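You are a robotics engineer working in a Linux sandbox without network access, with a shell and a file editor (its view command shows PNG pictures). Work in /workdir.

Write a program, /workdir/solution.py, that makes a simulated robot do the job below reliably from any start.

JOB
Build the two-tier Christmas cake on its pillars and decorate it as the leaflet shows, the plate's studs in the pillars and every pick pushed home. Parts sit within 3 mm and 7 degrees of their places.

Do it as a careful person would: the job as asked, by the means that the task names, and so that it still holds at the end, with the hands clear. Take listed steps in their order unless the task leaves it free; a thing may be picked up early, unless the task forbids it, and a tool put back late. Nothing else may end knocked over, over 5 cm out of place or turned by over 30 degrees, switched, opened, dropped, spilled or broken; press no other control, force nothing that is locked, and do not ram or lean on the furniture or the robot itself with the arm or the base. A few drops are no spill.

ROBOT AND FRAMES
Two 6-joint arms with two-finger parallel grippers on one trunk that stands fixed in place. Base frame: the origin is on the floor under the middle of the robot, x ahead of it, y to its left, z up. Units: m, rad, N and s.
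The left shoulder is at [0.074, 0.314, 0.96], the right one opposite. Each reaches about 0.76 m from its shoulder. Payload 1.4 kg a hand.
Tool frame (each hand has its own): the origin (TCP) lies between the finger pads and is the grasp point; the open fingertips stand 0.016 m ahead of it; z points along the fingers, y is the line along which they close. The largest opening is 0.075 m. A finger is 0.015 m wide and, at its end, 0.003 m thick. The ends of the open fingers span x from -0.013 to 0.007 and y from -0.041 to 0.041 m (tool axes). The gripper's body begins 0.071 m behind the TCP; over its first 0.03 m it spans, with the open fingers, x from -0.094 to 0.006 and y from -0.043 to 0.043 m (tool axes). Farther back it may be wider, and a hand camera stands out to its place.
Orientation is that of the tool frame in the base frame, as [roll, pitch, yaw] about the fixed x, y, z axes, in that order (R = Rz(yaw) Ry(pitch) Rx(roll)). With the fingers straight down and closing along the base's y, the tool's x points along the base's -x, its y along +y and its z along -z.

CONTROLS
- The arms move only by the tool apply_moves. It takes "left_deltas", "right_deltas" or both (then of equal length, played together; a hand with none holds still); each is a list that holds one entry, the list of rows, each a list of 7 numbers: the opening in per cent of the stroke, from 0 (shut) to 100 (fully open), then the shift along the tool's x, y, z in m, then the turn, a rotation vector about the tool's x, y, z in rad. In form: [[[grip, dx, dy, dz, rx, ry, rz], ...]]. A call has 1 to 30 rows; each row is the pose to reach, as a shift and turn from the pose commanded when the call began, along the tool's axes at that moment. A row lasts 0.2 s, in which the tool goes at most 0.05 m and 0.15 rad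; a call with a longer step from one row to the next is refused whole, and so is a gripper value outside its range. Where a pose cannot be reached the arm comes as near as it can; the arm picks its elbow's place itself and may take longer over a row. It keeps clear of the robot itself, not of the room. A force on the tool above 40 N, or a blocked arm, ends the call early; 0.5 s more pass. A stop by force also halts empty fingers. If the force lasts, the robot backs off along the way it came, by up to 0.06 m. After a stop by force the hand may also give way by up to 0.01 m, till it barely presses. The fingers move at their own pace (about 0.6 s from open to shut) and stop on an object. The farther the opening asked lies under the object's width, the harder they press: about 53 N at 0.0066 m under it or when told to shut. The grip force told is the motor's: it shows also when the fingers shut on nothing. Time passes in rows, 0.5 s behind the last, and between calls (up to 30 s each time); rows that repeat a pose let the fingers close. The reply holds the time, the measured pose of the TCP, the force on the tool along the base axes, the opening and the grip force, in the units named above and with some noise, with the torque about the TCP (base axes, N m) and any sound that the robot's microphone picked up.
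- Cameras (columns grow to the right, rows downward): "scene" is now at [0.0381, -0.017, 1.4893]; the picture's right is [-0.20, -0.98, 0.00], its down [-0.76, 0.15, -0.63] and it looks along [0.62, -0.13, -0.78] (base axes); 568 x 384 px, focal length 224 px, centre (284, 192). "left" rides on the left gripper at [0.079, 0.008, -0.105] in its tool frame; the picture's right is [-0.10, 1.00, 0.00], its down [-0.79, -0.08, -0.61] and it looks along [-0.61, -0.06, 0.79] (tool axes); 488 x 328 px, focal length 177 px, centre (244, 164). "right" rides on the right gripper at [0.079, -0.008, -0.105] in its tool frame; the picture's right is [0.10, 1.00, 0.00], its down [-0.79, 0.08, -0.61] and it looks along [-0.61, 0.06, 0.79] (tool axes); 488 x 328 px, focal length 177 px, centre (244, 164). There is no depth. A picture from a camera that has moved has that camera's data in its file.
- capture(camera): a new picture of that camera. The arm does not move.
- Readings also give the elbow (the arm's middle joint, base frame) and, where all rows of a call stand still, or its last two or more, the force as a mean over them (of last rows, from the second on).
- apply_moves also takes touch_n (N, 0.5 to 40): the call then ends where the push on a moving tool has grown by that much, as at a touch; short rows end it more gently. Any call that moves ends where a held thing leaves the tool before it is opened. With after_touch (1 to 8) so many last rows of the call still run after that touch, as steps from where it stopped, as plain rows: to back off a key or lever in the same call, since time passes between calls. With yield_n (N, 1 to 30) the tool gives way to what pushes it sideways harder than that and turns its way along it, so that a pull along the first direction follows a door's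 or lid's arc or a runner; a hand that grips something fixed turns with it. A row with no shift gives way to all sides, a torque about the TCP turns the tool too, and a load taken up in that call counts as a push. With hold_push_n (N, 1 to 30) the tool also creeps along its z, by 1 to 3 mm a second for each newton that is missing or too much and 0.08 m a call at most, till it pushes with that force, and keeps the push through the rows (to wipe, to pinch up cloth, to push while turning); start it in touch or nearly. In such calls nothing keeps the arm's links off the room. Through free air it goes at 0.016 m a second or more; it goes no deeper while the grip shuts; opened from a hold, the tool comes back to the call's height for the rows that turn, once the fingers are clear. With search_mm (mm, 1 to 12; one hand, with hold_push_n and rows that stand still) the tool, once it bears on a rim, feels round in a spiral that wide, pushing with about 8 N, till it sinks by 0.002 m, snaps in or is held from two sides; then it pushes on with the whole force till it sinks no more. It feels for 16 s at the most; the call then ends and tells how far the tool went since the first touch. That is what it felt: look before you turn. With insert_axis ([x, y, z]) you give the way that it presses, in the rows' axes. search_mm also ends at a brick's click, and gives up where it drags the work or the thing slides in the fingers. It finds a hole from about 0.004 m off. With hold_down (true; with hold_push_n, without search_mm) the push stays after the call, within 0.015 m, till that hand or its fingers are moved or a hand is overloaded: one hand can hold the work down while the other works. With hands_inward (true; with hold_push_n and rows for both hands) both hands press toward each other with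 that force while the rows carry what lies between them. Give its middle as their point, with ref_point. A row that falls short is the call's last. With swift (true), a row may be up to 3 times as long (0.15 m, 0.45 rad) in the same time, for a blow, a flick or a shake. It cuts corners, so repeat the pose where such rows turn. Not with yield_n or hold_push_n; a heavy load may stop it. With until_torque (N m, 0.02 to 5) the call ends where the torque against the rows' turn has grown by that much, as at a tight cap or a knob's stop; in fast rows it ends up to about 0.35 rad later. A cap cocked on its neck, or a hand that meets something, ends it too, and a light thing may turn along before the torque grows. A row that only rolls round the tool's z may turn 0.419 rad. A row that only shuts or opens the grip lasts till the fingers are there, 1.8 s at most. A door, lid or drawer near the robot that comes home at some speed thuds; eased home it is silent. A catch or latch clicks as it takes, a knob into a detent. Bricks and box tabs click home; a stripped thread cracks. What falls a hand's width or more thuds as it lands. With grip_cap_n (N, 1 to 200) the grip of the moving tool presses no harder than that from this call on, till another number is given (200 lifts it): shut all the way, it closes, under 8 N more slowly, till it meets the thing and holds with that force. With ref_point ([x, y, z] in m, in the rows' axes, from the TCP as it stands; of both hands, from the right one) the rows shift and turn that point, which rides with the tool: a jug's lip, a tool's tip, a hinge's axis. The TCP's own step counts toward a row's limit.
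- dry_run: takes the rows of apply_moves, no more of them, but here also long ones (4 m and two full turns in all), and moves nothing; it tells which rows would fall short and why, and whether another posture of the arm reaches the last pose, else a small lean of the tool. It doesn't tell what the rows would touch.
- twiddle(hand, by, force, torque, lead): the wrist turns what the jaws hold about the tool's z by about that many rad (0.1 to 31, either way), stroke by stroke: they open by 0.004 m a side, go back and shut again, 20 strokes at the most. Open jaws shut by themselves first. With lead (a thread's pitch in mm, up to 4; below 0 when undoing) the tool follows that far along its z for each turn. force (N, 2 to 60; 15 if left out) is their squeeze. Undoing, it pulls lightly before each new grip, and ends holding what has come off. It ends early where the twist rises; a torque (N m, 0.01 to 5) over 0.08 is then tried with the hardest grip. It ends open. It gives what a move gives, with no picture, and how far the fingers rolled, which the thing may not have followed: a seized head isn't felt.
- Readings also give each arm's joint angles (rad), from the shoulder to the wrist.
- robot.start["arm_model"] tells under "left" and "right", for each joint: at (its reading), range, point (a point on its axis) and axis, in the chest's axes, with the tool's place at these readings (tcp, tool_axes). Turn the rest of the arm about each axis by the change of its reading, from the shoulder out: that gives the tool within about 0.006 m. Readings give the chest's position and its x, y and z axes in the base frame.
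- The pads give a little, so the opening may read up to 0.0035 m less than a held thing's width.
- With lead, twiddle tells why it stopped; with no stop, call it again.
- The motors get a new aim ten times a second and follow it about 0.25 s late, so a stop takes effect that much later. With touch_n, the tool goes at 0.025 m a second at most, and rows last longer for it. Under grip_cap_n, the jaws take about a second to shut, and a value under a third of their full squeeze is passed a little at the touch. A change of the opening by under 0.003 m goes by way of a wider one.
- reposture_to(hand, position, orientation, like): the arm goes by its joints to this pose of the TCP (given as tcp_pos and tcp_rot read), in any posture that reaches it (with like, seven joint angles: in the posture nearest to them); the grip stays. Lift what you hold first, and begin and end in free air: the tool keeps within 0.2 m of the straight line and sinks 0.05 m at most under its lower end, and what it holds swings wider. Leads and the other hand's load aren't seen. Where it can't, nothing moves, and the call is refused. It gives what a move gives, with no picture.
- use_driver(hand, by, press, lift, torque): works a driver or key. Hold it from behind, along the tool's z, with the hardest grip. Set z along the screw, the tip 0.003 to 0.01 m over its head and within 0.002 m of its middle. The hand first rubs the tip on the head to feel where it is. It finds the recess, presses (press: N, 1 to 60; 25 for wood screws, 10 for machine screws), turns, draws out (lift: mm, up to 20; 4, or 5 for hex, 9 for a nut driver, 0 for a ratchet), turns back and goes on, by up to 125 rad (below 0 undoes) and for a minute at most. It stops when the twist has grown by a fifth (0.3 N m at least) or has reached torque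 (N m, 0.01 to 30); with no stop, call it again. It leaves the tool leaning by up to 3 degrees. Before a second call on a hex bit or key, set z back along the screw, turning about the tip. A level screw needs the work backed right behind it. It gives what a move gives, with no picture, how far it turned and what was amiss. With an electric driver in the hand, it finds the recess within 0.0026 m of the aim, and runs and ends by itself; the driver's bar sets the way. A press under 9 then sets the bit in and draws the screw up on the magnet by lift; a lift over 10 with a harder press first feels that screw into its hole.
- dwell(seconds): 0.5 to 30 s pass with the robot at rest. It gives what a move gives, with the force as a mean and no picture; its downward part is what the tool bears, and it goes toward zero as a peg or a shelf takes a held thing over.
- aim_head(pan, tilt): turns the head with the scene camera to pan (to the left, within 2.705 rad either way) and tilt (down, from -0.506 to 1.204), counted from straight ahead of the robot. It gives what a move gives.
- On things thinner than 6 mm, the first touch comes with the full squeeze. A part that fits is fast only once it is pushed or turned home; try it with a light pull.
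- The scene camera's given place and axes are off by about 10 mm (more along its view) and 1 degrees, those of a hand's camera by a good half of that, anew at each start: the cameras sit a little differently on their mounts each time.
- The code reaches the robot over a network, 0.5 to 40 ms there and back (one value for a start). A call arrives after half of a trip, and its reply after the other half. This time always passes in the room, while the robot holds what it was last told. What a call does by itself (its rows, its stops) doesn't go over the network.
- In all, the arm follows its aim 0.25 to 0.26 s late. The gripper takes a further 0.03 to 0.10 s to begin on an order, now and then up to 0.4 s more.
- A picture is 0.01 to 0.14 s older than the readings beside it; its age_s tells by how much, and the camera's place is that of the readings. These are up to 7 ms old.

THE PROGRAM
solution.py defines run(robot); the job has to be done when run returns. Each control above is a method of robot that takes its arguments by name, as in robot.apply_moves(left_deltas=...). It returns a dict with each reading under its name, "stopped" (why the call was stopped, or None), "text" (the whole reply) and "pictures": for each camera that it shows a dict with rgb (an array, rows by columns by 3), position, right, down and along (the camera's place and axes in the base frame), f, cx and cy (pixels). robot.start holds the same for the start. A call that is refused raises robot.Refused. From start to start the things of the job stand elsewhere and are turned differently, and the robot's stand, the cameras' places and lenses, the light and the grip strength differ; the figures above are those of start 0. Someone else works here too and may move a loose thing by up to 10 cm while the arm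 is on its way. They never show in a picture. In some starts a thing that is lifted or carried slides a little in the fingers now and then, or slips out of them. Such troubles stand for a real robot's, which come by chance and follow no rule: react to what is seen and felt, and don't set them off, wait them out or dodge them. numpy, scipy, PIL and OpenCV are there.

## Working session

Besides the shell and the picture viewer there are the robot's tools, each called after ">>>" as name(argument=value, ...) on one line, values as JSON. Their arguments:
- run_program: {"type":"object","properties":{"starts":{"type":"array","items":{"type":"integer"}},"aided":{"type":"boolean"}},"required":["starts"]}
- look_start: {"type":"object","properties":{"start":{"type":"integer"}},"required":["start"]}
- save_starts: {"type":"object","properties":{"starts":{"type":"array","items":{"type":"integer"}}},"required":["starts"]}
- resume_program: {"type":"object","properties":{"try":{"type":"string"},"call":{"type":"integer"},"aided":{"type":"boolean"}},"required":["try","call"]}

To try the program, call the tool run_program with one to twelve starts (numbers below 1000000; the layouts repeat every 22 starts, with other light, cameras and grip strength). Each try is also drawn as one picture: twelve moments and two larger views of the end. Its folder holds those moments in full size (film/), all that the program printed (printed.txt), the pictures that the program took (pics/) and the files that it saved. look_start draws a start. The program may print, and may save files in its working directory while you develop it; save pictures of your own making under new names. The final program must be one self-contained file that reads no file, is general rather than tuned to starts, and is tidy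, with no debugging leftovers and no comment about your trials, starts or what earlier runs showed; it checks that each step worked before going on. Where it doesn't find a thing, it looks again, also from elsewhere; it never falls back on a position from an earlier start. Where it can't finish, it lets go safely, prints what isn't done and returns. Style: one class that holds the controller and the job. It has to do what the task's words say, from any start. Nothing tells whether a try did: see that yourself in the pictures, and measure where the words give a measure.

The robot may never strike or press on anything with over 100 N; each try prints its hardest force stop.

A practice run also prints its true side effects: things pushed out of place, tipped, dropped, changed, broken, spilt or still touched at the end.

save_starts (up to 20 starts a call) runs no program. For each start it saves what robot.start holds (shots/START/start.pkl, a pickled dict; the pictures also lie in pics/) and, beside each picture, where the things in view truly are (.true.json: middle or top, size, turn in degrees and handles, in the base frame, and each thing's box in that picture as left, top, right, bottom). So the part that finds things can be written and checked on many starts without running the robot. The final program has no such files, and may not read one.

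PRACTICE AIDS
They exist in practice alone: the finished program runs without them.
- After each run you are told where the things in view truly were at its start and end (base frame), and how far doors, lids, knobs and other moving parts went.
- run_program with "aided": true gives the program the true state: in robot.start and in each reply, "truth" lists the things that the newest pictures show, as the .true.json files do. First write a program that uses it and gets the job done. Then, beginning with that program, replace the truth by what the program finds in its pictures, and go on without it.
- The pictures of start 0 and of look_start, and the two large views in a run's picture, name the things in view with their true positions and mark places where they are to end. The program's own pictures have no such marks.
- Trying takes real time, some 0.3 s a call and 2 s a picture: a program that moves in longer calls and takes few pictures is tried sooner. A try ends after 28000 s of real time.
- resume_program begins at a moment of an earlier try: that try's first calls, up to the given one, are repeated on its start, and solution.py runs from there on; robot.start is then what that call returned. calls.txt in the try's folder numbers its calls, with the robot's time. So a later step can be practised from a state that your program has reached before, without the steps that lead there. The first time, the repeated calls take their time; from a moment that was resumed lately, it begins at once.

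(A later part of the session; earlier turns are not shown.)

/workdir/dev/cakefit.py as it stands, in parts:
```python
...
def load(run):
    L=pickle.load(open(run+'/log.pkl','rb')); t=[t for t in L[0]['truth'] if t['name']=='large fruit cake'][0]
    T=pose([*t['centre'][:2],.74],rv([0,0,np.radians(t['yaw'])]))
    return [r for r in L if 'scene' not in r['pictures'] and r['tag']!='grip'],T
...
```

```bash
cd /workdir && cat src/c_pictures.py; cat dev/harness.py; cat /tmp/t7.py /tmp/e2.py /tmp/cs.py /tmp/ps.sh
```

```text
# ---------------------------------------------------------------- pictures

def likeness(colour, rgb):
    """How well pixels match one of the colours of the job, from 0 to 1."""
    red, green, blue = np.moveaxis(rgb + 2, -1, 0)
    warm, yellow = (red - green) / (red + green), (green - blue) / (green + blue)
    bright = np.maximum(red, green)
    if colour in ("icing", "white", "board"):
        return ramp(warm, 0.17, 0.12) * ramp(warm, -0.08, -0.04) * ramp(yellow, 0.17, 0.11) * ramp(bright, 55, 80)
    if colour == "red":
        return ramp(warm - 0.5 * yellow, 0.2, 0.32) * ramp(bright, 35, 55)
    if colour == "green":
        return ramp(warm, -0.06, -0.18)
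    if colour == "gold":
        return ramp(yellow, 0.34, 0.46) * ramp(warm, 0, 0.05) * ramp(warm, 0.36, 0.3) * ramp(bright, 40, 60)
    if colour == "wood":
        return ramp(yellow - warm, 0.0, 0.04) * ramp(yellow, 0.1, 0.15) * ramp(yellow, 0.5, 0.42) * ramp(warm, 0.04, 0.08)
    return ramp(bright, 190, 150) * ramp(warm, 0.2, 0.13) * ramp(warm, -0.12, -0.06)


def border(colours, inner, outer):
    """How much pairs of pixels look like the inside and outside of an outline; axis 0 goes with colours."""
    score = ramp(length(inner - outer), 4, 40)
    for colour in set(colours):
        rows = colours == colour
        a, b = inner[rows], outer[rows]
        lighter = (a.sum(-1) + 5) / (b.sum(-1) + 5)
        if colour == "hole":
            score[rows] *= ramp(lighter, 0.97, 0.88) * likeness("icing", b)
        elif colour == "dot":
            score[rows] *= ramp((a[..., 2] + 2) / (a[..., 0] + 2) - (b[..., 2] + 2) / (b[..., 0] + 2), -0.04, -0.15)
        elif colour == "dark":
            score[rows] *= likeness(colour, a) * np.maximum(ramp(lighter, 1.0, 0.85), 1 - likeness(colour, b))
        elif colour == "pin":
            score[rows] *= likeness("white", a) * (1 - likeness("white", b))
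        elif colour == "side":
            score[rows] *= likeness("wood", a) * (1 - 0.5 * likeness("wood", b))
        elif colour == "wood":
            score[rows] *= likeness(colour, a) * ramp(lighter, 1.0, 1.15)
        else:
            inside, outside = likeness(colour, a), likeness(colour, b)
            unblurred = likeness(colour, np.maximum(1.5 * a - 0.5 * b, 0)) if colour in ("gold", "green", "red") else 0
            score[rows] *= np.maximum(inside * (1 - 0.5 * outside), 0.4 * unblurred * (1 - outside))
    return score


def pixels(view, points):
    return points[..., :2] / np.maximum(points[..., 2:], MM) * view.focal + view.centre


def rays(view, uv):
    directions = np.c_[(uv - view.centre) / view.focal, np.ones(len(uv))]
    return directions / length(directions)[:, None]


def sample(view, uv, method=cv2.INTER_CUBIC):
    return cv2.remap(view.image, uv.astype("f4"), None, method, borderMode=cv2.BORDER_REPLICATE)


def in_view(view, uv, margin=3):
    return ((uv > margin) & (uv < np.array(view.image.shape[1::-1]) - 1 - margin)).all(-1)


def cast(directions, scene):
    """Distance and colour of what camera rays meet first; scene lists (solids, pose before the camera)."""
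    nearest, colours = np.full(len(directions), np.inf), np.full(len(directions), "", "U8")
    for solids, T in scene:
        eye, local = inverse(T)[:3, 3], directions @ T[:3, :3]
        for body in solids:
            to_middle = body.middle - eye
            along = local @ to_middle
            rows = np.flatnonzero((to_middle @ to_middle - along ** 2 < body.radius ** 2) & (along > -body.radius))
            if len(rows):
                rate = local[rows] @ body.planes[:, :3].T + 1e-12
                meets = -(body.planes[:, :3] @ eye + body.planes[:, 3]) / rate
                enters = np.where(rate < 0, meets, 0).max(1)
                hit = (enters > 0.03) & (enters < np.minimum(np.where(rate > 0, meets, np.inf).min(1), nearest[rows]))
                nearest[rows[hit]], colours[rows[hit]] = enters[hit], body.colour
    return nearest, colours


def outline(view, solids, T, others):
    """Points along the visible outline of a thing, in its own frame, with their normals in the picture."""
    found = [np.zeros((0, 7))]
    for index, body in enumerate(solids):
        seen = place(T, body.points)
        if not body.traced or seen[:, 2].min() < 5 * MM:
            continue
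        uv = pixels(view, seen)
        first = cv2.convexHull(uv.astype("f4"), returnPoints=False)[:, 0]
        second = np.roll(first, -1)
        sides = uv[second] - uv[first]
        spans = length(sides) + 1e-9
        ends = np.r_[0, np.cumsum(spans)]
        count = int(np.clip(ends[-1] / 2.5, 6, 260))
        marks = (np.arange(count) + 0.5) * ends[-1] / count
        k = np.searchsorted(ends, marks) - 1
        share = (marks - ends[k]) / spans[k]
        near, far = (1 - share) / seen[first[k], 2], share / seen[second[k], 2]
        points = (body.points[first[k]].T * near + body.points[second[k]].T * far) / (near + far)
        depth = np.full(count, abs(cv2.contourArea(uv[first].astype("f4"))) / ends[-1] * 1.5)
        found.append(np.c_[points.T, sides[k, 1] / spans[k], -sides[k, 0] / spans[k], np.full(count, index), depth])
    found = np.vstack(found)
    found = found[in_view(view, pixels(view, place(T, found[:, :3])))]
    seen = place(T, found[:, :3])
    uv, normals, distance = pixels(view, seen), found[:, 3:5], length(seen)
    colours = np.array([solids[int(index)].colour for index in found[:, 5]], "U8")
    probes = np.vstack([rays(view, uv + gap * normals) for gap in (-np.minimum(found[:, 6:], 1.0), 0.1, 1.5)])
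    own, shown = (column.reshape(3, -1) for column in cast(probes, [(solids, T)]))
    blocked = cast(probes, others)[0].reshape(3, -1).min(0)
    keep = ((shown[0] == colours) & (shown[1:] != colours).all(0) & (blocked > distance - 6 * MM)
            & (own.min(0) > distance - 25 * MM))
    return Record(points=found[keep, :3], normals=normals[keep], colours=colours[keep], depths=found[keep, 6])


def find_edges(view, uv, line, reach):
    """The offset along each normal to the best edge within reach, and the trust in it."""
    steps = np.arange(-reach - 3, reach + 3.01, 0.5)
    probes = uv[:, None] + steps[:, None] * line.normals[:, None]
    tangents = line.normals[:, None, ::-1] * [1, -1]
    profile = sum(sample(view, probes + side * tangents) for side in (-0.8, 0, 0.8)) / 3
    slope = length(gaussian_filter1d(profile, 1.3, axis=1, order=1))
    peaks = (slope >= np.roll(slope, 1, 1)) & (slope > np.roll(slope, -1, 1)) & (abs(steps) <= reach)
    fitness = border(line.colours, np.roll(profile, 3, 1), np.roll(profile, -3, 1)) * peaks * in_view(view, probes, 2)
    rows = np.arange(len(uv))
    best = np.clip((fitness * np.exp(-0.5 * (steps / reach) ** 2)).argmax(1), 1, len(steps) - 2)
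    before, peak, after = (slope[rows, best + side] for side in (-1, 0, 1))
    fraction = np.clip((before - after) / np.minimum(before - 2 * peak + after, -1e-6), -1, 1)
    return steps[best] + 0.25 * fraction, ramp(fitness[rows, best], 0.03, 0.4)


def pixel_motion(view, T, points):
    """How the pixels of a thing's points move with a twist of the thing."""
    seen = place(T, points)
    lens = np.zeros((len(points), 2, 3))
    lens[:, 0, 0] = lens[:, 1, 1] = 1
    lens[:, :, 2] = -seen[:, :2] / seen[:, 2:]
    linear = (lens * view.focal / seen[:, 2, None, None]) @ T[:3, :3]
    return np.concatenate([linear, np.cross(points[:, None], linear)], 2)


def rate_moves(view, line, uv, step):
    """How well an outline fits the picture at each of its places uv (points by places), tried step pixels apart."""
    gap = np.clip(np.minimum(step, line.depths), 1.2, 8)[:, None, None] * line.normals[:, None]
    inner, outer = (sample(view, uv + side * gap, cv2.INTER_LINEAR) for side in (-1, 1))
    return (border(line.colours, inner, outer) * in_view(view, uv)).mean(0)


def thinned(line, count):
    rows = np.random.default_rng(0).permutation(len(line.points))[:count]
    return Record(**{key: column[rows] for key, column in vars(line).items()})


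def scan(view, pieces, level, reach):
    """The best rating and shift of pieces (solids, pose before the camera) moved up to reach along the axes level."""
    lines = [outline(view, solids, T, []) for solids, T in pieces]
    for line, (_, T) in zip(lines, pieces):
        line.points = place(T, line.points)
    line = Record(**{key: np.concatenate([vars(line)[key] for line in lines]) for key in vars(lines[0])})
    if len(line.points) < 8:
        return 0.0, np.zeros(2)
    line = thinned(line, 80)
    step = np.clip(np.median(line.depths) / 2, 1.5, 5)
    count = int(reach * view.focal / line.points[:, 2].mean() / step) + 1
    marks = np.linspace(-reach, reach, 2 * min(count, 25) + 1)
    shifts = np.array(list(product(marks, marks)))
    ratings = rate_moves(view, line, pixels(view, line.points[:, None] + shifts @ level.T), step)
    return ratings.max(), shifts[ratings.argmax()]


def search_outline(view, line, T, spread):
    """The likeliest twist of a thing under a wide prior, by repeated sampling about the best guesses."""
    random = np.random.default_rng(0)
    line, root = thinned(line, 90), np.linalg.cholesky(spread)
    uv, motion = pixels(view, place(T, line.points)), pixel_motion(view, T, line.points)
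    guesses = random.normal(size=(2000, 6)) * 1.3
    for _ in range(5):
        moves = (motion @ root @ guesses.T).transpose(0, 2, 1)
        scatter = np.median((moves * line.normals[:, None]).sum(2).std(1))
        fitness = rate_moves(view, line, uv[:, None] + moves, 0.6 * scatter) - 0.008 * (guesses ** 2).sum(1)
        best = guesses[np.argsort(-fitness)[:15]]
        noise = random.multivariate_normal(np.zeros(6), 0.5 * np.cov(best.T), 600)
        guesses = np.vstack([best, best[random.integers(15, size=600)] + noise])
    return root @ best[:4].mean(0)


def fit_outline(view, solids, T, others, spread):
    """Fits a thing expected at T before the camera, with the twist covariance spread, to the picture."""
    line = outline(view, solids, T, others)
    if len(line.points) < 8:
        return None
    across = np.einsum("ni,nij->nj", line.normals, pixel_motion(view, T, line.points))
    unsure = np.percentile(np.sqrt(((across @ spread) * across).sum(1)), 80)
    twist = np.r_[search_outline(view, line, T, spread) if unsure > 1.3 else np.zeros(6), 0.0]
    prior = np.zeros((7, 7))
    prior[:6, :6], prior[6, 6] = np.linalg.inv(spread), 1 / 0.15 ** 2  # the last unknown is the blur's bias
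    for reach in (4.0, 2.5, 2.0) if unsure > 1.3 else (2.5, 2.0):
        guess = T @ from_twist(twist)
        if unsure > 1.3:
            line = outline(view, solids, guess, others)
            if len(line.points) < 8:
                return None
        uv = pixels(view, place(guess, line.points))
        offsets, trust = find_edges(view, uv, line, reach)
        slopes = np.einsum("ni,nij->nj", line.normals, pixel_motion(view, guess, line.points))
        slopes = np.c_[slopes, np.ones(len(uv))]
        measured = offsets + slopes[:, :6] @ twist[:6]
        for scale in (reach / 2, reach / 3, reach / 4, reach / 4):
            misses = measured - slopes @ twist
            weights = trust / (1 + (misses / scale) ** 2) ** 1.5 / 0.5 ** 2
            information = slopes.T @ (slopes * weights[:, None])
            twist = np.linalg.solve(information + prior, slopes.T @ (weights * measured))
    agrees = (trust * (abs(measured - slopes @ twist) < 0.8))[~np.isin(line.colours, ("pin", "dot"))]
    if len(agrees) < 8:
        return None
    after = np.linalg.inv(np.linalg.inv(information + prior)[:6, :6])
    return Record(information=after - prior[:6, :6], pull=after @ twist[:6], twist=twist[:6], support=agrees.mean(),
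                  count=len(agrees), surprise=np.sqrt(twist[:6] @ prior[:6, :6] @ twist[:6]))
import os, pickle, time
np.set_printoptions(precision=1, suppress=True, linewidth=200, formatter={'float': lambda x: '%.1f' % x})
TRUE = {'large fruit cake': 'cake', 'separator plate': 'plate', 'small fruit cake': 'small cake', 'pillar block': 'block',
        'cake pillar': 'pillar', 'holly pick': 'holly', 'sugar fir tree': 'tree', 'snowflake topper': 'snowflake'}


class Spy:
    def __init__(s, robot): s.r = robot; s.start = robot.start; s.Refused = robot.Refused; s.calls = 0; s.truth = robot.start.get('truth'); s.log = []
    def __getattr__(s, n):
        def call(**k):
            s.calls += 1
            r = getattr(s.r, n)(**k)
            if 'truth' in r: s.truth = r['truth']
            if r.get('stopped'): open('log.txt', 'a').write('c%d == STOPPED %s\n' % (s.calls, r['stopped']))
            t = r.get('text', '')
            for w in ('sound', 'click', 'thud', 'hear'):
                if w in t:
                    open('log.txt', 'a').write('c%d == SOUND %s\n' % (s.calls, [l for l in t.splitlines() if w in l])); break
            s.log.append((n, k, r))
            return r
        return call


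def draw(b, view, fits={}, k=3):
    im = cv2.resize((255 * (view.image / 255) ** .8)[..., ::-1].astype('u1'), None, fx=k, fy=k, interpolation=cv2.INTER_CUBIC)
    C = inverse(b.world(view.camera))
    for name, t in b.things.items():
        if not t.solids: continue
        others = [(x.solids, C @ b.world(o)) for o, x in b.things.items() if o != name and x.solids]
        l = outline(view, t.solids, C @ b.world(name), others)
        for u in pixels(view, place(C @ b.world(name), l.points)): cv2.circle(im, tuple(((u + .5) * k).astype(int)), 1, (255, 0, 0), -1)
    return im[::-1, ::-1] if view.camera != 'scene camera' else im


class Dev(CakeBuilder):
    verbose = False
    def __init__(s, robot):
        s.shots = 0; s.notes = ''; s.states = []
        super().__init__(Spy(robot))
    def make_view(s, camera, picture):
        s.view = super().make_view(camera, picture); return s.view
    def fit(s, view, name):
        r = super().fit(view, name)
        if r is not None: s.notes += ' %s:%d/%.2f/%.1f' % (name.replace(' ', ''), r.count, r.support, r.surprise)
        return r
    def observe(s, view, name, support):
        r = super().observe(view, name, support)
        if r is False: s.notes += '!'
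        return r
    def picture(s, c):
        v = super().picture(c); v.raw = s.robot.log[-1][2]['pictures'][c]; v.truth = s.robot.truth; v.call = s.robot.calls; s.robot.log = []
        return v
    def record(s, view):
        if not hasattr(view, 'raw') or hasattr(view, 'done'): return
        s.flush(); view.done = True; s.pending = view
        s.states.append((pickle.dumps(({n: (t.parent, t.T, t.rows) for n, t in s.things.items()}, s.covariance, s.arms)), view.camera[:-7], view.raw, view.truth))
    def take_in(s, view):
        s.record(view); return super().take_in(view)
    def locate(s, view, name):
        s.record(view); return super().locate(view, name)
    def flush(s):
        if getattr(s, 'pending', None) is None: return
        open('fits.txt', 'a').write('#%d c%d %s%s\n' % (s.shots, s.pending.call, s.pending.camera[:-7], s.notes))
        s.shots += 1; s.pending = None; s.notes = ''
    def look(s, *cameras):
        r = super().look(*cameras); s.flush(); return r
    def truth_of(s, name):
        T = s.world(name); c = [t for t in s.robot.truth or [] if name.startswith(TRUE.get(t['name'], '?'))]
        if not c: return 'unseen'
        t = min(c, key=lambda t: length(np.array(t['centre']) - T[:3, 3]))
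        P = np.vstack([x.points for x in s.things[name].solids]); mid = (P.max(0) + P.min(0)) / 2
        return 'true %s tilt %s yaw %s | est %s lean %.1f yaw %.0f' % (t['centre'], t['tilt'], t['yaw'], ' '.join('%.4f' % v for v in place(T, mid)), lean_of(T) / DEG, yaw_of(T) / DEG)
    def felt(s, h):
        a = s.arms[h]; return (s.solve(h, a.command, a.joints)[0] - a.joints) * 1e3
    def save(s): pickle.dump(s.states, open('states.pkl', 'wb'))
    def say(s, *a): open('log.txt', 'a').write('#%d c%d ' % (s.shots, s.robot.calls) + ' '.join('%.1f' % x if isinstance(x, float) else str(x) for x in a) + '\n')
    def tell(s, *a): s.say('==', *a)
    def checkpoint(s, tag):
        s.flush(); d = {k: v for k, v in vars(s).items() if k not in ('robot', 'states', 'view', 'pending')}
        pickle.dump((s.robot.calls, d), open('ck_%s.pkl' % tag, 'wb')); s.say('checkpoint', tag)


def resumed(robot, blob):
    import base64, zlib
    calls, d = pickle.loads(zlib.decompress(base64.b85decode(blob)))
    b = Dev.__new__(Dev); vars(b).update(d); b.robot = Spy(robot); b.robot.calls = calls; b.states = []; b.shots = 0
    for n, t in b.things.items():
        if kind_of(n) in MODELS: t.solids = MODELS[kind_of(n)]
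        t.error = MODEL_ERROR
    b.take_reading(robot.start)
    return b
def run(robot):
    b = Dev(robot)
    try:
        b.build()
    except Trouble as e:
        b.tell('GAVE UP', e, b.reading['time'])
    finally:
        b.flush(); b.save()
# opening, squeeze, mode(step length m per row; rows per call)
PARAMS={(539,-44):(38,6,.004,30),(575,-53):(38,6,.004,5),(543,-44):(38,7.5,.004,30),(618,-38):(20,6,.004,30),(541,-16):(20,6,.004,5),(550,-26):(20,7.5,.004,30),(596,-71):(38,4.5,.004,30),(594,-33):(28,6,.002,30),(601,-55):(38,6,.002,30),(556,-41):(10,6,.004,30),(564,-54):(28,7.5,.004,5),(627,15):(28,6,.004,30)}
def probe(b,tag):
    t=[t for t in b.robot.truth if t['name']=='small fruit cake']
    L,R=[place(b.world(h),FINGERTIPS) for h in HANDS]; mid=(L+R)/2
    s='%s span %.1f dz %.1f dx %.1f F %s %s'%(tag,b.span()*1e3,(L-R)[2]*1e3,(L-R)[0]*1e3,np.array(b.reading['left_force']),np.array(b.reading['right_force']))
    if t: s+=' rel %s tilt %s yaw %s'%((np.array(t[0]['centre'])-mid)*1e3,t[0]['tilt'],t[0]['yaw'])
    b.say('P',mid*1e3,s)
def slow(b,stance,height,step,chunk):
    T = upright(stance.point + height * UP, stance.yaw)
    goals = {hand: T @ b.clasp(hand, stance.tilt, 0) for hand in HANDS}
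    count = max(len(between(b.world(hand), goal, step)) for hand, goal in goals.items())
    rows, tips = {}, pose(FINGERTIPS)
    for hand, goal in goals.items():
        b.arms[hand].push = T[:3, :3] @ [0, -SIDE[hand] * SQUEEZE, WEIGHT / 2]
        way = between(b.world(hand) @ tips, goal @ tips, count=count)
        rows[hand] = b.leading(hand,b.track(hand, [s @ inverse(tips) for s in way]))
    for k in range(0,count+3,chunk):
        b.command({h:r[k:k+chunk] for h,r in rows.items()}); probe(b,'')
def run(robot):
    global CLASP,SQUEEZE
    b = Dev(robot)
    c=[t for t in robot.start['truth'] if t['name']=='large fruit cake'][0]['centre']
    CLASP,SQUEEZE,step,chunk=PARAMS[min(PARAMS,key=lambda k:np.hypot(k[0]-c[0]*1e3,k[1]-c[1]*1e3))]; b.tell('PARAMS',CLASP,SQUEEZE,step*1e3,chunk); CLASP*=MM
    try:
        b.furnish(); b.size_up()
        start=b.fetch(); T=b.things['plate'].T
        b.things['plate'].T=b.world('cake')@pose(PLATE_SEAT*MM); high,end=b.plan_carry(start); b.things['plate'].T=T
        b.tell('high', high.point * 1e3, high.tilt / DEG, high.yaw / DEG, high.cost, 'end', end.tilt / DEG, end.yaw / DEG, end.cost)
        b.embrace(start); probe(b,'embraced')
        for i,st in enumerate((start,high,end,high,start)):
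            slow(b,st,CARRIED,step,chunk); sunk=b.see_held(); probe(b,'seen')
            if i==0:
                b.take_reading(b.robot.dwell(seconds=15)); probe(b,'dwelt')
        b.carry(start,max(sunk,0),0,SQUEEZE)
        b.let_go(start, None, pose(start.point), spread((15, 15, 0.2), 0.05))
        b.look(*HANDS)
    except Trouble as e:
        b.tell('GAVE UP', e, b.reading['time'])
    finally:
        b.flush(); b.save()
import sys,re,glob
for f in sorted(glob.glob(f'/workdir/runs/{sys.argv[1]}*/log.txt'),key=lambda f:int(f.split('start')[-1].split('/')[0])):
    o=f.split('start')[-1].split('/')[0]+': '
    for l in open(f):
        l=l.replace('array(','')
        m=re.search(r'PARAMS (.*)',l)
        if m: o+='['+m[1]+'] '
        m=re.search(r' carry .*?\] \S+ (\S+) span (\S+) \(.*?\), \[(\S+), (\S+), (\S+)\]\) \(.*?\), \[(\S+), (\S+), (\S+)\]\)',l)
        if m and float(m[1])>0: o+=f' s{float(m[2]):.0f} F{float(m[4]):.0f}/{-float(m[7]):.0f}'
        m=re.search(r'held .*?\] .*?\] \[(\S+) (\S+) (\S+) (\S+) (\S+) \S+ span (\S+)(?:.*?tilt (\d+))?',l)
        if m: o+=f' h{-float(m[3]):.0f} {m[7]}° |'
        if 'SOUND' in l: o+=' THUD'
        if 'GAVE' in l: o+=' X'
    print(o)
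grep -E 'PARAMS| P |SOUND|GAVE' runs/$1/log.txt | sed -e 's/^#[0-9]* c[0-9]* //' -e 's/^P //' -e 's/\.0 yaw/ yaw/' | python3 -c "
import sys,re
for l in sys.stdin: print(re.sub(r'(-?\d+)\.(\d)',lambda m:'%.0f'%float(m[0]),l.strip()))"
```

```bash
cd /workdir && ls runs | grep 045; for s in 9 11 4; do echo "--- $s"; bash /tmp/ps.sh 045_start$s | cut -c1-150 | head -40; done
```

```text
045_start11
045_start12
045_start14
045_start15
045_start17
045_start18
045_start4
045_start9
--- 9
== PARAMS 38 6 4 5
[442 -237 776] embraced span 74 dz 5 dx -1 F [-3 9 5] [0 -7 0] rel [14 5 -6] tilt 0 yaw -78
[442 -238 783]  span 71 dz 4 dx -1 F [1 7 -3] [0 -7 -4] rel [13 6 -9] tilt 3 yaw -78
[443 -238 796]  span 71 dz 3 dx -1 F [1 4 -4] [2 -6 -3] rel [13 5 -9] tilt 4 yaw -77
[443 -238 799]  span 72 dz 2 dx -1 F [3 4 -4] [-1 -6 -3] rel [13 5 -9] tilt 4 yaw -78
[443 -238 799]  span 72 dz 1 dx -1 F [4 4 -5] [0 -6 -3] rel [13 5 -9] tilt 5 yaw -77
[443 -237 796] seen span 77 dz -3 dx -1 F [4 4 -5] [0 -6 -3] rel [13 4 -6] tilt 5 yaw -77
[443 -236 798] dwelt span 77 dz -2 dx -1 F [0 5 -3] [-0 -6 -3] rel [14 4 -6] tilt 5 yaw -77
[442 -237 802]  span 76 dz -5 dx -3 F [0 7 -3] [-1 -8 -3] rel [13 4 -7] tilt 7 yaw -76
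[441 -237 814]  span 75 dz -6 dx -2 F [0 7 -4] [2 -7 -2] rel [13 4 -8] tilt 9 yaw -76
[442 -238 833]  span 75 dz -2 dx -0 F [0 7 -5] [1 -7 -2] rel [13 4 -9] tilt 7 yaw -78
[442 -237 855]  span 75 dz 2 dx 2 F [0 7 -4] [1 -6 -2] rel [14 4 -9] tilt 5 yaw -79
[442 -236 881]  span 75 dz -1 dx 3 F [0 7 -5] [-1 -6 -3] rel [13 3 -9] tilt 6 yaw -81
[443 -236 906]  span 75 dz -1 dx 6 F [1 4 -4] [-1 -7 -4] rel [12 2 -9] tilt 6 yaw -82
[443 -236 932]  span 75 dz 1 dx 7 F [1 6 -4] [-0 -7 -2] rel [13 2 -10] tilt 5 yaw -84
[443 -236 953]  span 75 dz 1 dx 9 F [0 6 -4] [-2 -6 -3] rel [12 2 -9] tilt 5 yaw -85
[444 -235 973]  span 76 dz 3 dx 10 F [-1 8 -4] [-0 -6 -3] rel [12 1 -9] tilt 4 yaw -86
[442 -234 984]  span 76 dz 5 dx 12 F [-2 9 -3] [0 -7 -3] rel [12 1 -9] tilt 4 yaw -87
[442 -234 987]  span 76 dz 5 dx 12 F [-2 8 -3] [-0 -6 -4] rel [12 1 -9] tilt 5 yaw -87
[442 -234 987]  span 76 dz 5 dx 12 F [-1 7 -3] [-1 -7 -3] rel [12 1 -9] tilt 5 yaw -87
[442 -235 985] seen span 77 dz 3 dx 13 F [-1 7 -3] [-1 -7 -3] rel [12 2 -7] tilt 5 yaw -87
[442 -233 986]  span 75 dz 3 dx 12 F [6 3 -1] [-3 -6 -3] rel [13 2 -8] tilt 5 yaw -88
[450 -222 986]  span 74 dz -0 dx 12 F [2 5 -2] [-2 -6 -2] rel [12 2 -8] tilt 6 yaw -87
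[460 -208 986]  span 74 dz -1 dx 12 F [5 4 -2] [-3 -6 -2] rel [12 2 -9] tilt 7 yaw -87
[475 -191 987]  span 73 dz -4 dx 9 F [6 4 -2] [-3 -6 -3] rel [12 2 -9] tilt 9 yaw -86
[487 -170 986]  span 72 dz -7 dx 7 F [-0 7 -4] [-3 -7 -1] rel [12 2 -9] tilt 10 yaw -85
[502 -150 986]  span 73 dz -6 dx 6 F [2 6 -2] [-3 -6 -2] rel [12 3 -8] tilt 9 yaw -83
[517 -129 987]  span 72 dz -3 dx 5 F [3 5 -2] [-3 -8 -2] rel [12 3 -9] tilt 8 yaw -83
[532 -109 988]  span 73 dz -2 dx 4 F [-2 8 -3] [-3 -8 -3] rel [12 4 -8] tilt 7 yaw -81
[544 -92 990]  span 73 dz -1 dx 3 F [-6 9 -4] [-1 -6 -2] rel [12 5 -8] tilt 7 yaw -81
[554 -77 988]  span 72 dz -0 dx 2 F [-6 7 -3] [-2 -7 -4] rel [12 5 -8] tilt 8 yaw -80
[563 -66 989]  span 72 dz -2 dx 0 F [-6 9 -3] [-4 -7 -3] rel [11 6 -8] tilt 8 yaw -79
[568 -61 990]  span 73 dz -2 dx 0 F [-5 8 -4] [-4 -6 -4] rel [12 6 -8] tilt 8 yaw -79
[568 -60 990]  span 73 dz -2 dx -0 F [-3 7 -2] [-4 -6 -4] rel [11 6 -8] tilt 8 yaw -79
[568 -63 990] seen span 74 dz 2 dx 1 F [-3 7 -2] [-4 -6 -4] rel [11 8 -8] tilt 8 yaw -79
[564 -67 990]  span 72 dz 1 dx -2 F [4 7 -0] [5 -8 -2] rel [12 8 -10] tilt 8 yaw -78
[558 -74 988]  span 71 dz -3 dx -4 F [0 8 -4] [3 -8 -0] rel [11 7 -10] tilt 7 yaw -77
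[549 -88 988]  span 72 dz -2 dx -2 F [4 6 -1] [4 -7 -1] rel [12 6 -10] tilt 7 yaw -78
[536 -104 987]  span 72 dz -5 dx -1 F [4 5 -2] [3 -7 -1] rel [12 5 -10] tilt 7 yaw -79
[524 -123 988]  span 72 dz -5 dx 0 F [7 5 -1] [2 -6 -1] rel [12 5 -10] tilt 8 yaw -80
--- 11
== PARAMS 38 8 4 30
[423 -270 776] embraced span 71 dz 5 dx -2 F [-2 9 2] [1 -10 2] rel [20 5 -6] tilt 0 yaw -91
[422 -269 798]  span 72 dz -1 dx -1 F [2 6 -4] [0 -8 -2] rel [17 1 -18] tilt 16 yaw -89
[422 -267 796] seen span 75 dz -5 dx 1 F [2 6 -4] [0 -8 -2] rel [17 -1 -16] tilt 16 yaw -89
[422 -269 800] dwelt span 73 dz -0 dx -0 F [1 6 -2] [0 -8 -3] rel [19 2 -18] tilt 14 yaw -87
[420 -248 924]  span 37 dz 10 dx 2 F [-0 -0 -2] [0 0 -1] rel [20 12 -154] tilt 0 yaw -82
[419 -226 1006]  span 37 dz 9 dx 8 F [-0 1 -0] [2 -2 0] rel [21 -10 -236] tilt 0 yaw -82
== GAVE UP the small cake is not seen where it should be 147
--- 4
== PARAMS 38 6 4 30
[426 -234 775] embraced span 73 dz 3 dx -1 F [-2 8 2] [2 -7 1] rel [7 -7 -5] tilt 0 yaw -94
[426 -233 800]  span 72 dz 1 dx 2 F [2 3 -4] [1 -7 -4] rel [7 -8 -9] tilt 4 yaw -94
[426 -232 797] seen span 77 dz -4 dx 2 F [2 3 -4] [1 -7 -4] rel [7 -9 -6] tilt 4 yaw -94
[426 -232 798] dwelt span 76 dz -4 dx 1 F [1 5 -3] [2 -6 -2] rel [7 -9 -6] tilt 4 yaw -94
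[424 -234 923]  span 42 dz 12 dx 7 F [-0 -0 -2] [0 -0 -1] rel [-49 -55 -153] tilt 0 yaw -72
[424 -231 1004]  span 46 dz 14 dx 12 F [-2 2 -1] [-0 -1 0] rel [-49 -58 -234] tilt 0 yaw -72
== GAVE UP the small cake is not seen where it should be 158
```

```bash
cd /workdir && for s in 14 17 18; do echo "--- $s"; bash /tmp/ps.sh 045_start$s | cut -c1-150 | head -50; done; ls runs/045_start4 runs/045_start4/film; cat runs/045_start4/printed.txt | tail -20
```

```text
--- 14
== PARAMS 20 6 4 5
[395 -230 775] embraced span 80 dz 3 dx 2 F [-2 10 3] [1 -10 3] rel [34 0 -5] tilt 0 yaw -120
[397 -231 782]  span 78 dz 3 dx 2 F [1 8 -3] [0 -7 -4] rel [33 -0 -9] tilt 4 yaw -119
[396 -231 796]  span 78 dz 2 dx 3 F [3 3 -4] [2 -7 -3] rel [33 -1 -13] tilt 12 yaw -122
[396 -231 799]  span 78 dz 0 dx 3 F [2 3 -4] [1 -6 -4] rel [33 -1 -13] tilt 13 yaw -122
[396 -231 799]  span 78 dz 0 dx 3 F [3 3 -4] [0 -7 -3] rel [33 -1 -13] tilt 13 yaw -122
[395 -231 797] seen span 82 dz -3 dx 1 F [3 3 -4] [0 -7 -3] rel [33 -1 -11] tilt 13 yaw -122
[395 -231 798] dwelt span 82 dz -3 dx 1 F [1 5 -3] [-1 -6 -3] rel [33 -1 -12] tilt 15 yaw -121
[395 -230 802]  span 79 dz -5 dx 2 F [2 5 -4] [-0 -7 -3] rel [33 -1 -12] tilt 16 yaw -121
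[393 -230 814]  span 79 dz -3 dx 3 F [1 7 -4] [-0 -8 -4] rel [33 -1 -14] tilt 16 yaw -122
[394 -230 833]  span 79 dz -3 dx 2 F [1 8 -4] [-1 -6 -3] rel [32 -1 -14] tilt 17 yaw -121
[395 -230 856]  span 78 dz -2 dx 2 F [0 7 -4] [0 -6 -3] rel [32 -1 -15] tilt 18 yaw -121
[395 -230 880]  span 78 dz -1 dx 2 F [0 7 -4] [0 -7 -4] rel [32 -1 -15] tilt 18 yaw -121
[396 -229 908]  span 78 dz -0 dx 2 F [-1 7 -3] [-0 -7 -3] rel [31 -2 -16] tilt 19 yaw -120
[396 -229 931]  span 78 dz -0 dx 2 F [-1 7 -4] [1 -7 -4] rel [32 -2 -15] tilt 19 yaw -120
[397 -229 954]  span 79 dz -1 dx 2 F [-0 7 -4] [0 -7 -4] rel [31 -2 -15] tilt 19 yaw -120
[397 -229 971]  span 79 dz -1 dx 2 F [-0 7 -4] [-0 -5 -4] rel [31 -2 -16] tilt 19 yaw -120
[397 -229 982]  span 79 dz 0 dx 3 F [1 7 -4] [0 -6 -4] rel [31 -2 -15] tilt 19 yaw -120
[397 -229 986]  span 79 dz 2 dx 3 F [-1 8 -3] [1 -7 -3] rel [30 -2 -16] tilt 19 yaw -121
[397 -229 986]  span 79 dz 2 dx 3 F [1 7 -4] [0 -6 -2] rel [30 -2 -16] tilt 19 yaw -121
[396 -230 983] seen span 81 dz -0 dx 2 F [1 7 -4] [0 -6 -2] rel [31 -2 -13] tilt 19 yaw -121
[398 -226 984]  span 79 dz -0 dx 0 F [4 2 -2] [-2 -5 -3] rel [31 -2 -13] tilt 19 yaw -119
[402 -216 983]  span 78 dz -2 dx 1 F [4 3 -1] [2 -9 -2] rel [31 -3 -15] tilt 21 yaw -119
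[412 -204 984]  span 79 dz 1 dx 3 F [0 7 -4] [2 -9 -2] rel [30 -2 -15] tilt 21 yaw -120
[419 -186 984]  span 79 dz 0 dx 2 F [2 4 -2] [-2 -6 -3] rel [29 -2 -14] tilt 22 yaw -120
[432 -164 984]  span 78 dz -3 dx 2 F [1 6 -4] [-2 -7 -3] rel [30 -3 -14] tilt 23 yaw -120
[442 -141 986]  span 78 dz -5 dx 2 F [4 4 -0] [-1 -7 -2] rel [30 -4 -14] tilt 23 yaw -120
[456 -119 986]  span 78 dz -3 dx 2 F [2 5 -2] [-2 -7 -2] rel [30 -3 -14] tilt 23 yaw -120
[468 -96 987]  span 77 dz -2 dx 3 F [1 6 -3] [-3 -7 -2] rel [30 -3 -14] tilt 23 yaw -120
[480 -74 986]  span 77 dz -2 dx 4 F [-3 7 -2] [-2 -7 -3] rel [30 -2 -14] tilt 23 yaw -120
[490 -54 988]  span 76 dz 1 dx 4 F [-2 7 -2] [-3 -8 -4] rel [30 -2 -14] tilt 24 yaw -120
[499 -37 988]  span 76 dz 2 dx 4 F [-5 6 -3] [-4 -6 -3] rel [30 -2 -14] tilt 25 yaw -120
[506 -24 988]  span 76 dz -2 dx 4 F [-4 7 -2] [-2 -8 -3] rel [30 -3 -13] tilt 24 yaw -120
[510 -18 988]  span 76 dz 2 dx 4 F [-4 7 -3] [-4 -7 -4] rel [30 -1 -13] tilt 25 yaw -120
[511 -15 988]  span 76 dz 3 dx 4 F [-4 7 -2] [-3 -7 -4] rel [29 -1 -13] tilt 25 yaw -120
[511 -15 988]  span 76 dz 3 dx 4 F [-4 7 -2] [-3 -6 -3] rel [29 -1 -13] tilt 25 yaw -120
[511 -19 989] seen span 80 dz 7 dx 1 F [-4 7 -2] [-3 -6 -3] rel [29 3 -14] tilt 25 yaw -120
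[508 -22 987]  span 79 dz 9 dx 2 F [2 7 -3] [2 -6 -2] rel [30 2 -15] tilt 27 yaw -120
[504 -32 989]  span 77 dz 12 dx 2 F [4 6 -1] [4 -6 -1] rel [31 6 -22] tilt 33 yaw -118
[497 -46 988]  span 77 dz 11 dx 1 F [3 6 -0] [4 -5 -4] rel [31 4 -22] tilt 32 yaw -117
[488 -64 988]  span 77 dz 10 dx 1 F [2 5 -1] [4 -5 -2] rel [30 5 -22] tilt 32 yaw -116
[476 -84 987]  span 77 dz 7 dx 1 F [3 6 -1] [3 -7 -3] rel [30 4 -22] tilt 32 yaw -117
[464 -105 985]  span 78 dz 3 dx -1 F [2 7 -3] [4 -7 -2] rel [29 2 -22] tilt 31 yaw -115
[450 -129 987]  span 78 dz 7 dx -1 F [-3 8 -2] [3 -6 -2] rel [30 4 -21] tilt 31 yaw -115
[437 -152 986]  span 79 dz 8 dx -0 F [-2 8 -1] [3 -7 -2] rel [30 3 -22] tilt 32 yaw -115
[426 -173 986]  span 79 dz 5 dx -2 F [-1 8 -2] [3 -6 -2] rel [30 2 -22] tilt 31 yaw -114
[416 -194 985]  span 79 dz 6 dx 1 F [-1 8 -2] [2 -6 -4] rel [30 3 -22] tilt 31 yaw -116
[408 -210 985]  span 79 dz 3 dx -2 F [-3 10 -3] [-0 -6 -3] rel [30 2 -22] tilt 30 yaw -113
[400 -222 985]  span 80 dz 2 dx -2 F [-2 8 -2] [3 -7 -2] rel [30 2 -23] tilt 30 yaw -113
[397 -227 985]  span 80 dz 1 dx 1 F [-3 10 -3] [2 -5 -2] rel [31 1 -23] tilt 30 yaw -116
--- 17
== PARAMS 38 4 4 30
[468 -236 776] embraced span 76 dz 5 dx 2 F [-2 6 2] [-0 -6 -2] rel [15 -1 -6] tilt 0 yaw -85
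[467 -236 799]  span 75 dz 2 dx 4 F [1 4 -3] [0 -4 -3] rel [15 -2 -10] tilt 4 yaw -86
[466 -236 796] seen span 78 dz -2 dx 3 F [1 4 -3] [0 -4 -3] rel [16 -2 -7] tilt 4 yaw -86
[467 -237 798] dwelt span 76 dz -0 dx 2 F [2 3 -3] [-0 -4 -3] rel [15 -1 -7] tilt 3 yaw -85
[466 -235 907]  span 76 dz 3 dx 11 F [1 4 -4] [-0 -4 -3] rel [14 -4 -13] tilt 1 yaw -93
[466 -235 987]  span 77 dz 12 dx 17 F [-2 7 -2] [0 -5 -4] rel [14 -3 -13] tilt 11 yaw -97
[466 -236 986] seen span 79 dz 14 dx 15 F [-2 7 -2] [0 -5 -4] rel [15 -2 -12] tilt 11 yaw -97
[524 -151 988]  span 75 dz 7 dx 11 F [-2 6 -3] [-2 -5 -4] rel [15 -3 -14] tilt 5 yaw -94
[582 -65 990]  span 74 dz -2 dx 3 F [-3 5 -3] [-4 -4 -4] rel [17 -2 -16] tilt 6 yaw -88
[582 -65 990]  span 74 dz -2 dx 3 F [-3 5 -3] [-4 -5 -3] rel [17 -2 -16] tilt 6 yaw -88
[582 -67 990] seen span 77 dz 2 dx 2 F [-3 5 -3] [-4 -5 -3] rel [16 -0 -16] tilt 6 yaw -88
[522 -153 989]  span 76 dz 8 dx 7 F [-1 6 -2] [3 -6 -3] rel [18 -0 -21] tilt 11 yaw -93
[466 -233 986]  span 77 dz 6 dx 17 F [-3 9 -3] [-1 -3 -4] rel [20 -3 -22] tilt 15 yaw -101
[466 -233 986]  span 77 dz 6 dx 18 F [-3 9 -3] [-2 -3 -3] rel [20 -3 -22] tilt 15 yaw -101
[465 -233 985] seen span 78 dz 5 dx 19 F [-3 9 -3] [-2 -3 -3] rel [20 -3 -21] tilt 15 yaw -101
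[466 -234 881]  span 76 dz 9 dx 15 F [1 4 -0] [-1 -5 -2] rel [21 0 -21] tilt 16 yaw -99
[470 -237 803]  span 75 dz 3 dx -4 F [-2 8 -2] [-2 -4 -1] rel [20 -0 -22] tilt 13 yaw -84
[470 -236 802] seen span 78 dz -0 dx -5 F [-2 8 -2] [-2 -4 -1] rel [20 -0 -21] tilt 13 yaw -84
--- 18
== PARAMS 28 6 2 30
[464 -262 775] embraced span 77 dz 2 dx -2 F [-4 9 2] [1 -7 1] rel [14 2 -5] tilt 0 yaw -89
[464 -261 799]  span 74 dz -0 dx 0 F [2 3 -4] [-1 -6 -3] rel [13 2 -9] tilt 4 yaw -90
[464 -260 796] seen span 81 dz -4 dx 2 F [2 3 -4] [-1 -6 -3] rel [13 1 -6] tilt 4 yaw -90
[465 -260 797] dwelt span 80 dz -3 dx 2 F [1 5 -4] [1 -6 -2] rel [13 2 -5] tilt 4 yaw -90
[457 -254 851]  span 48 dz 11 dx 5 F [2 -3 -1] [1 -2 -0] rel [12 8 -81] tilt 0 yaw -46
[445 -238 928]  span 47 dz 12 dx 5 F [1 -1 -2] [-0 0 -1] rel [24 -8 -158] tilt 0 yaw -46
[436 -225 991]  span 49 dz 12 dx 5 F [-0 -1 -1] [0 -1 -2] rel [34 -21 -221] tilt 0 yaw -46
[433 -223 1003]  span 50 dz 14 dx 4 F [2 -4 0] [2 -1 -0] rel [36 -23 -233] tilt 0 yaw -46
== GAVE UP the small cake is not seen where it should be 162
runs/045_start4:
calls.txt
film
film.png
fits.txt
log.txt
pics
printed.txt
solution.py
states.pkl

runs/045_start4/film:
00_0s.png
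01_10s.png
02_33s.png
03_39s.png
04_53s.png
05_67s.png
06_80s.png
07_96s.png
08_114s.png
09_120s.png
10_146s.png
11_159s.png
```

```bash
cd /workdir && ls shots | head -30; python3 - <<'E'
import json,glob
f=sorted(glob.glob('shots/0/pics/*scene*.true.json'))[0]
d=json.load(open(f))
for t in (d if isinstance(d,list) else d.get('things',d)):
    print(t)
E
cat start0/pics/000_scene.json | head -30; ls start0 start0/pics pics | head -40
```

```text
0
1
10
11
12
13
14
15
16
17
18
19
2
20
21
3
4
5
6
7
8
9
{'name': 'large fruit cake', 'centre': [0.57, 0.027, 0.783], 'size': [0.23, 0.23, 0.087], 'yaw': -101.0, 'tilt': 0, 'foot_top_z': [0.74, 0.827], 'box': [223, 185, 267, 236]}
{'name': 'cake pillar', 'centre': [0.521, 0.359, 0.817], 'size': [0.022, 0.022, 0.144], 'yaw': -79.0, 'tilt': 0, 'foot_top_z': [0.745, 0.889], 'box': [143, 211, 164, 233]}
{'name': 'holly pick', 'centre': [0.377, 0.327, 0.773], 'size': [0.033, 0.032, 0.034], 'yaw': -79.0, 'tilt': 0, 'foot_top_z': [0.756, 0.79], 'box': [159, 263, 170, 273]}
{'name': 'cake pillar', 'centre': [0.532, 0.3, 0.817], 'size': [0.022, 0.022, 0.144], 'yaw': -79.0, 'tilt': 0, 'foot_top_z': [0.745, 0.889], 'box': [162, 206, 180, 227]}
{'name': 'holly pick', 'centre': [0.387, 0.27, 0.773], 'size': [0.033, 0.032, 0.034], 'yaw': -39.0, 'tilt': 0, 'foot_top_z': [0.756, 0.79], 'box': [179, 257, 189, 267]}
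{'name': 'cake pillar', 'centre': [0.543, 0.241, 0.817], 'size': [0.022, 0.022, 0.144], 'yaw': -79.0, 'tilt': 0, 'foot_top_z': [0.745, 0.889], 'box': [181, 200, 197, 222]}
{'name': 'holly pick', 'centre': [0.396, 0.212, 0.773], 'size': [0.033, 0.032, 0.034], 'yaw': 1.0, 'tilt': 0, 'foot_top_z': [0.756, 0.79], 'box': [196, 250, 206, 259]}
{'name': 'sugar fir tree', 'centre': [0.446, 0.315, 0.792], 'size': [0.032, 0.032, 0.072], 'yaw': -79.0, 'tilt': 0, 'foot_top_z': [0.756, 0.828], 'box': [165, 241, 176, 252]}
{'name': 'separator plate', 'centre': [0.474, -0.34, 0.763], 'size': [0.136, 0.136, 0.047], 'yaw': -71.0, 'tilt': 0, 'foot_top_z': [0.74, 0.787], 'box': [329, 207, 364, 230]}
{'name': 'small fruit cake', 'centre': [0.585, -0.183, 0.77], 'size': [0.1, 0.1, 0.06], 'yaw': -85.0, 'tilt': 0, 'foot_top_z': [0.74, 0.8], 'box': [294, 196, 314, 209]}
{'name': 'snowflake topper', 'centre': [0.459, 0.246, 0.789], 'size': [0.036, 0.012, 0.067], 'yaw': -79.0, 'tilt': 0, 'foot_top_z': [0.756, 0.823], 'box': [183, 233, 196, 242]}
{'name': 'pillar block', 'centre': [0.463, 0.288, 0.758], 'size': [0.18, 0.21, 0.036], 'yaw': -79.0, 'tilt': 0, 'foot_top_z': [0.74, 0.776], 'box': [153, 211, 213, 283]}
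{"position": [0.0381, -0.017, 1.4893], "right": [-0.1984, -0.9801, 0.0], "down": [-0.7599, 0.1538, -0.6316], "along": [0.6191, -0.1253, -0.7753], "f": 223.6, "cx": 284.0, "cy": 192.0, "age_s": 0.05}pics:

start0:
pics

start0/pics:
000_left.json
000_left.png
000_right.json
000_right.png
000_scene.json
000_scene.png
```

View /workdir/runs/045_start4/film.png

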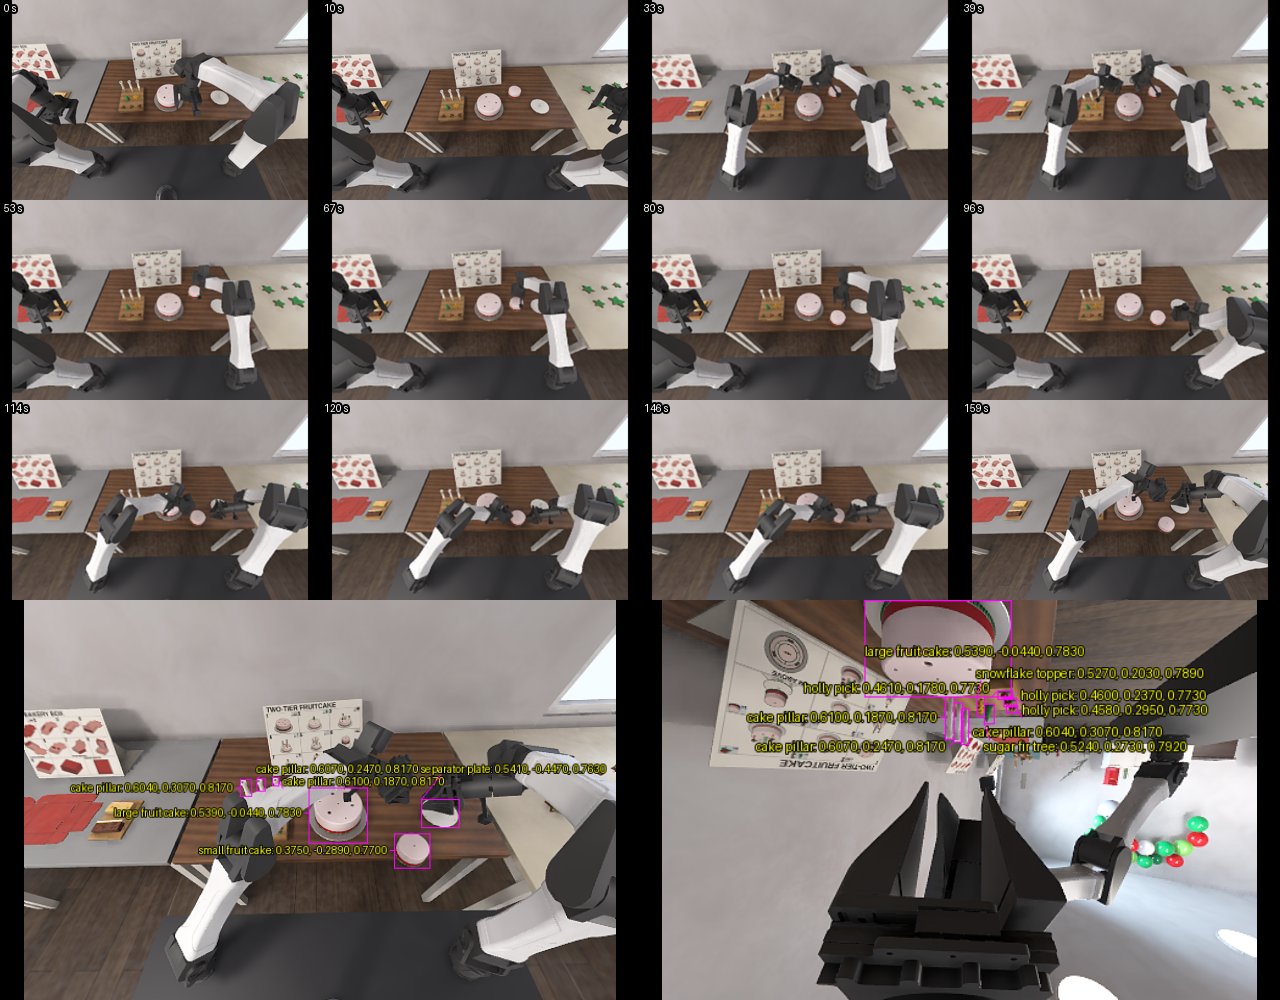

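```bash
cd /workdir && grep -l "left the tool" runs/*/log.txt | tr '\n' ' '; echo; grep -h -B0 "left the tool" runs/*/log.txt | grep STOPPED | sed 's/^c[0-9]* //' | sort | uniq -c; ls runs | sed 's/_start/ /' | awk '{a[$1]=a[$1]" "$2} END {for (k in a) print k":"a[k]}' | sort | tail -32; python3 /tmp/cs.py 043; python3 /tmp/cs.py 044
```

```text
runs/031_start0/log.txt runs/031_start5/log.txt runs/031_start6/log.txt runs/032_start0/log.txt runs/032_start1/log.txt runs/043_start29/log.txt runs/043_start33/log.txt runs/043_start40/log.txt runs/044_start13/log.txt runs/044_start21/log.txt 
      1 == STOPPED stopped in row 14 (left hand): the held thing left the tool; the commanded pose is now the measured one
      1 == STOPPED stopped in row 16 (left hand): the held thing left the tool; the commanded pose is now the measured one
      1 == STOPPED stopped in row 22 (left hand): the held thing left the tool; the commanded pose is now the measured one
      1 == STOPPED stopped in row 27 (left hand): the held thing left the tool; the commanded pose is now the measured one
      1 == STOPPED stopped in row 5 (right hand): the held thing left the tool; the commanded pose is now the measured one
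      1 == STOPPED stopped in row 6 (right hand): the held thing left the tool; the commanded pose is now the measured one
      1 == STOPPED stopped in row 7 (left hand): the held thing left the tool; the commanded pose is now the measured one
013: 5
014: 5
015: 5
016: 5
017: 5
018: 5
019: 5
020: 0 1 13 14 17 19 2 3 4 6 8
021: 5
022: 5
023: 5
024: 5
025: 5
026: 5
027: 5
028: 5
029: 2 5 6
031: 0 2 5 6
032: 0 1 12 13 14 17 21 3 4 5 6 8
033: 17
034: 17
035: 17
036: 17
037: 17
038: 17
039: 17
040: 17
041: 17
042: 0 14
043: 23 25 26 29 31 32 33 35 37 38 40 42
044: 1 11 12 13 14 15 17 18 21 4 5 9
045: 11 12 14 15 17 18 4 9
23:  s73 F10/8 s71 F1/6 h35 4° | s71 F4/6 h37 0° | s70 F7/7 h43 13° | s43 F1/-2 s46 F2/0 s44 F3/1 s50 F4/-0 X
25:  s73 F8/7 s70 F4/6 h36 3° | s72 F6/5 h39 2° | THUD s41 F0/1 s44 F-1/-0 s46 F3/1 s46 F0/-1 s51 F3/1 X
26:  s73 F6/5 s71 F4/5 h36 2° | s72 F8/5 h39 6° | s71 F6/6 h39 3° | h41 3° | h41 4° | h41 5° | h42 6° |
29:  THUD X
31:  s72 F7/6 s70 F4/5 h36 2° | THUD s50 F2/0 s47 F3/1 s44 F2/-1 s51 F1/1 X
32:  s73 F7/7 s72 F4/4 h34 3° | s74 F6/6 h36 2° | THUD s42 F1/0 s43 F-1/0 s49 F2/-2 s44 F-0/0 s48 F1/0 X
33:  X
35:  s73 F7/7 s71 F2/5 h35 3° | s49 F-1/0 s49 F3/1 s44 F0/-1 s45 F-1/-0 X
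37:  s72 F8/7 s72 F3/5 h35 2° | THUD s51 F0/0 s47 F-2/-1 s45 F1/0 s48 F2/-0 X
38:  s73 F10/7 s71 F2/6 h34 3° | s74 F8/9 h37 4° | s43 F1/1 s43 F1/1 s45 F2/-2 s43 F0/0 s50 F1/-2 X
40:  THUD X
42:  s72 F9/6 s71 F3/5 h36 10° | s72 F5/7 h37 12° | s70 F6/6 h40 5° | h40 2° | h41 1° | h42 1° |
1: [50 9]  s64 F11/9 s62 F6/8 h38 8° | THUD s34 F2/0 X
4: [38 9]  s69 F12/12 s69 F5/9 h35 3° | s69 F11/10 h43 10° | THUD s30 F0/0 X
5: [60 12]  s57 F19/14 s54 F8/10 h40 10° | s55 F13/11 h42 5° | THUD s15 F3/2 X
9: [38 9]  s69 F11/10 s67 F4/7 h36 2° | s71 F11/8 h44 25° | THUD s29 F1/-0 X
11: [38 12]  s64 F15/14 s63 F6/10 h36 3° | s63 F11/11 h43 22° | s60 F10/11 h44 24° | s64 F12/10 h48 28° | s63 F14/10 h48 26° | THUD s25 F0/1 X
12: [60 6]  s67 F8/7 s65 F3/7 h44 14° | s43 F0/-2 X
13: [72 7.5]  s54 F9/7 s51 F5/6 h48 6° | X
14: [60 6]  s65 F9/7 s64 F5/6 h41 10° | s37 F1/0 X
15: [60 9]  s59 F11/8 s57 F4/7 h43 9° | s58 F8/8 h45 11° | THUD s17 F1/1 X
17: [60 9]  s60 F11/8 s58 F6/8 h38 9° | s59 F10/8 h43 11° | s20 F1/1 X
18: [72 6]  s56 F10/5 s48 F2/7 h60 0° | s27 F0/1 X
21: [72 9]  s51 F11/10 s50 F6/9 h41 12° | X
```

```bash
cd /workdir && python3 - <<'E'
import pickle,numpy as np
np.set_printoptions(precision=3,suppress=True)
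s=pickle.load(open('shots/0/start.pkl','rb'))
for h in ('left','right'):
    m=s['arm_model'][h]
    for k in m: print(h,k,np.array(m[k]).round(3).tolist())
E
```

```text
left at [-0.789, 0.063, 0.0, 1.724, 1.355, 1.578, -0.78]
left range [[-2.583, 3.019], [-1.536, 2.059], [0.0, 0.0], [0.035, 3.054], [-1.536, 1.536], [0.035, 3.107], [-2.059, 2.059]]
left point [[0.06, 0.3, -0.041], [0.074, 0.314, 0.0], [0.074, 0.314, 0.0], [0.086, 0.326, 0.264], [0.264, 0.505, 0.27], [0.291, 0.533, 0.196], [0.263, 0.505, 0.16]]
left axis [[0.0, 0.0, -1.0], [-0.71, 0.705, 0.0], [0.0, 0.0, 0.0], [-0.71, 0.705, 0.0], [-0.71, 0.705, 0.0], [0.705, 0.71, -0.0], [0.005, -0.005, 1.0]]Traceback (most recent call last):
  File "<stdin>", line 6, in <module>
numpy._core._exceptions._UFuncOutputCastingError: Cannot cast ufunc 'multiply' output from dtype('float64') to dtype('bool') with casting rule 'same_kind'
```

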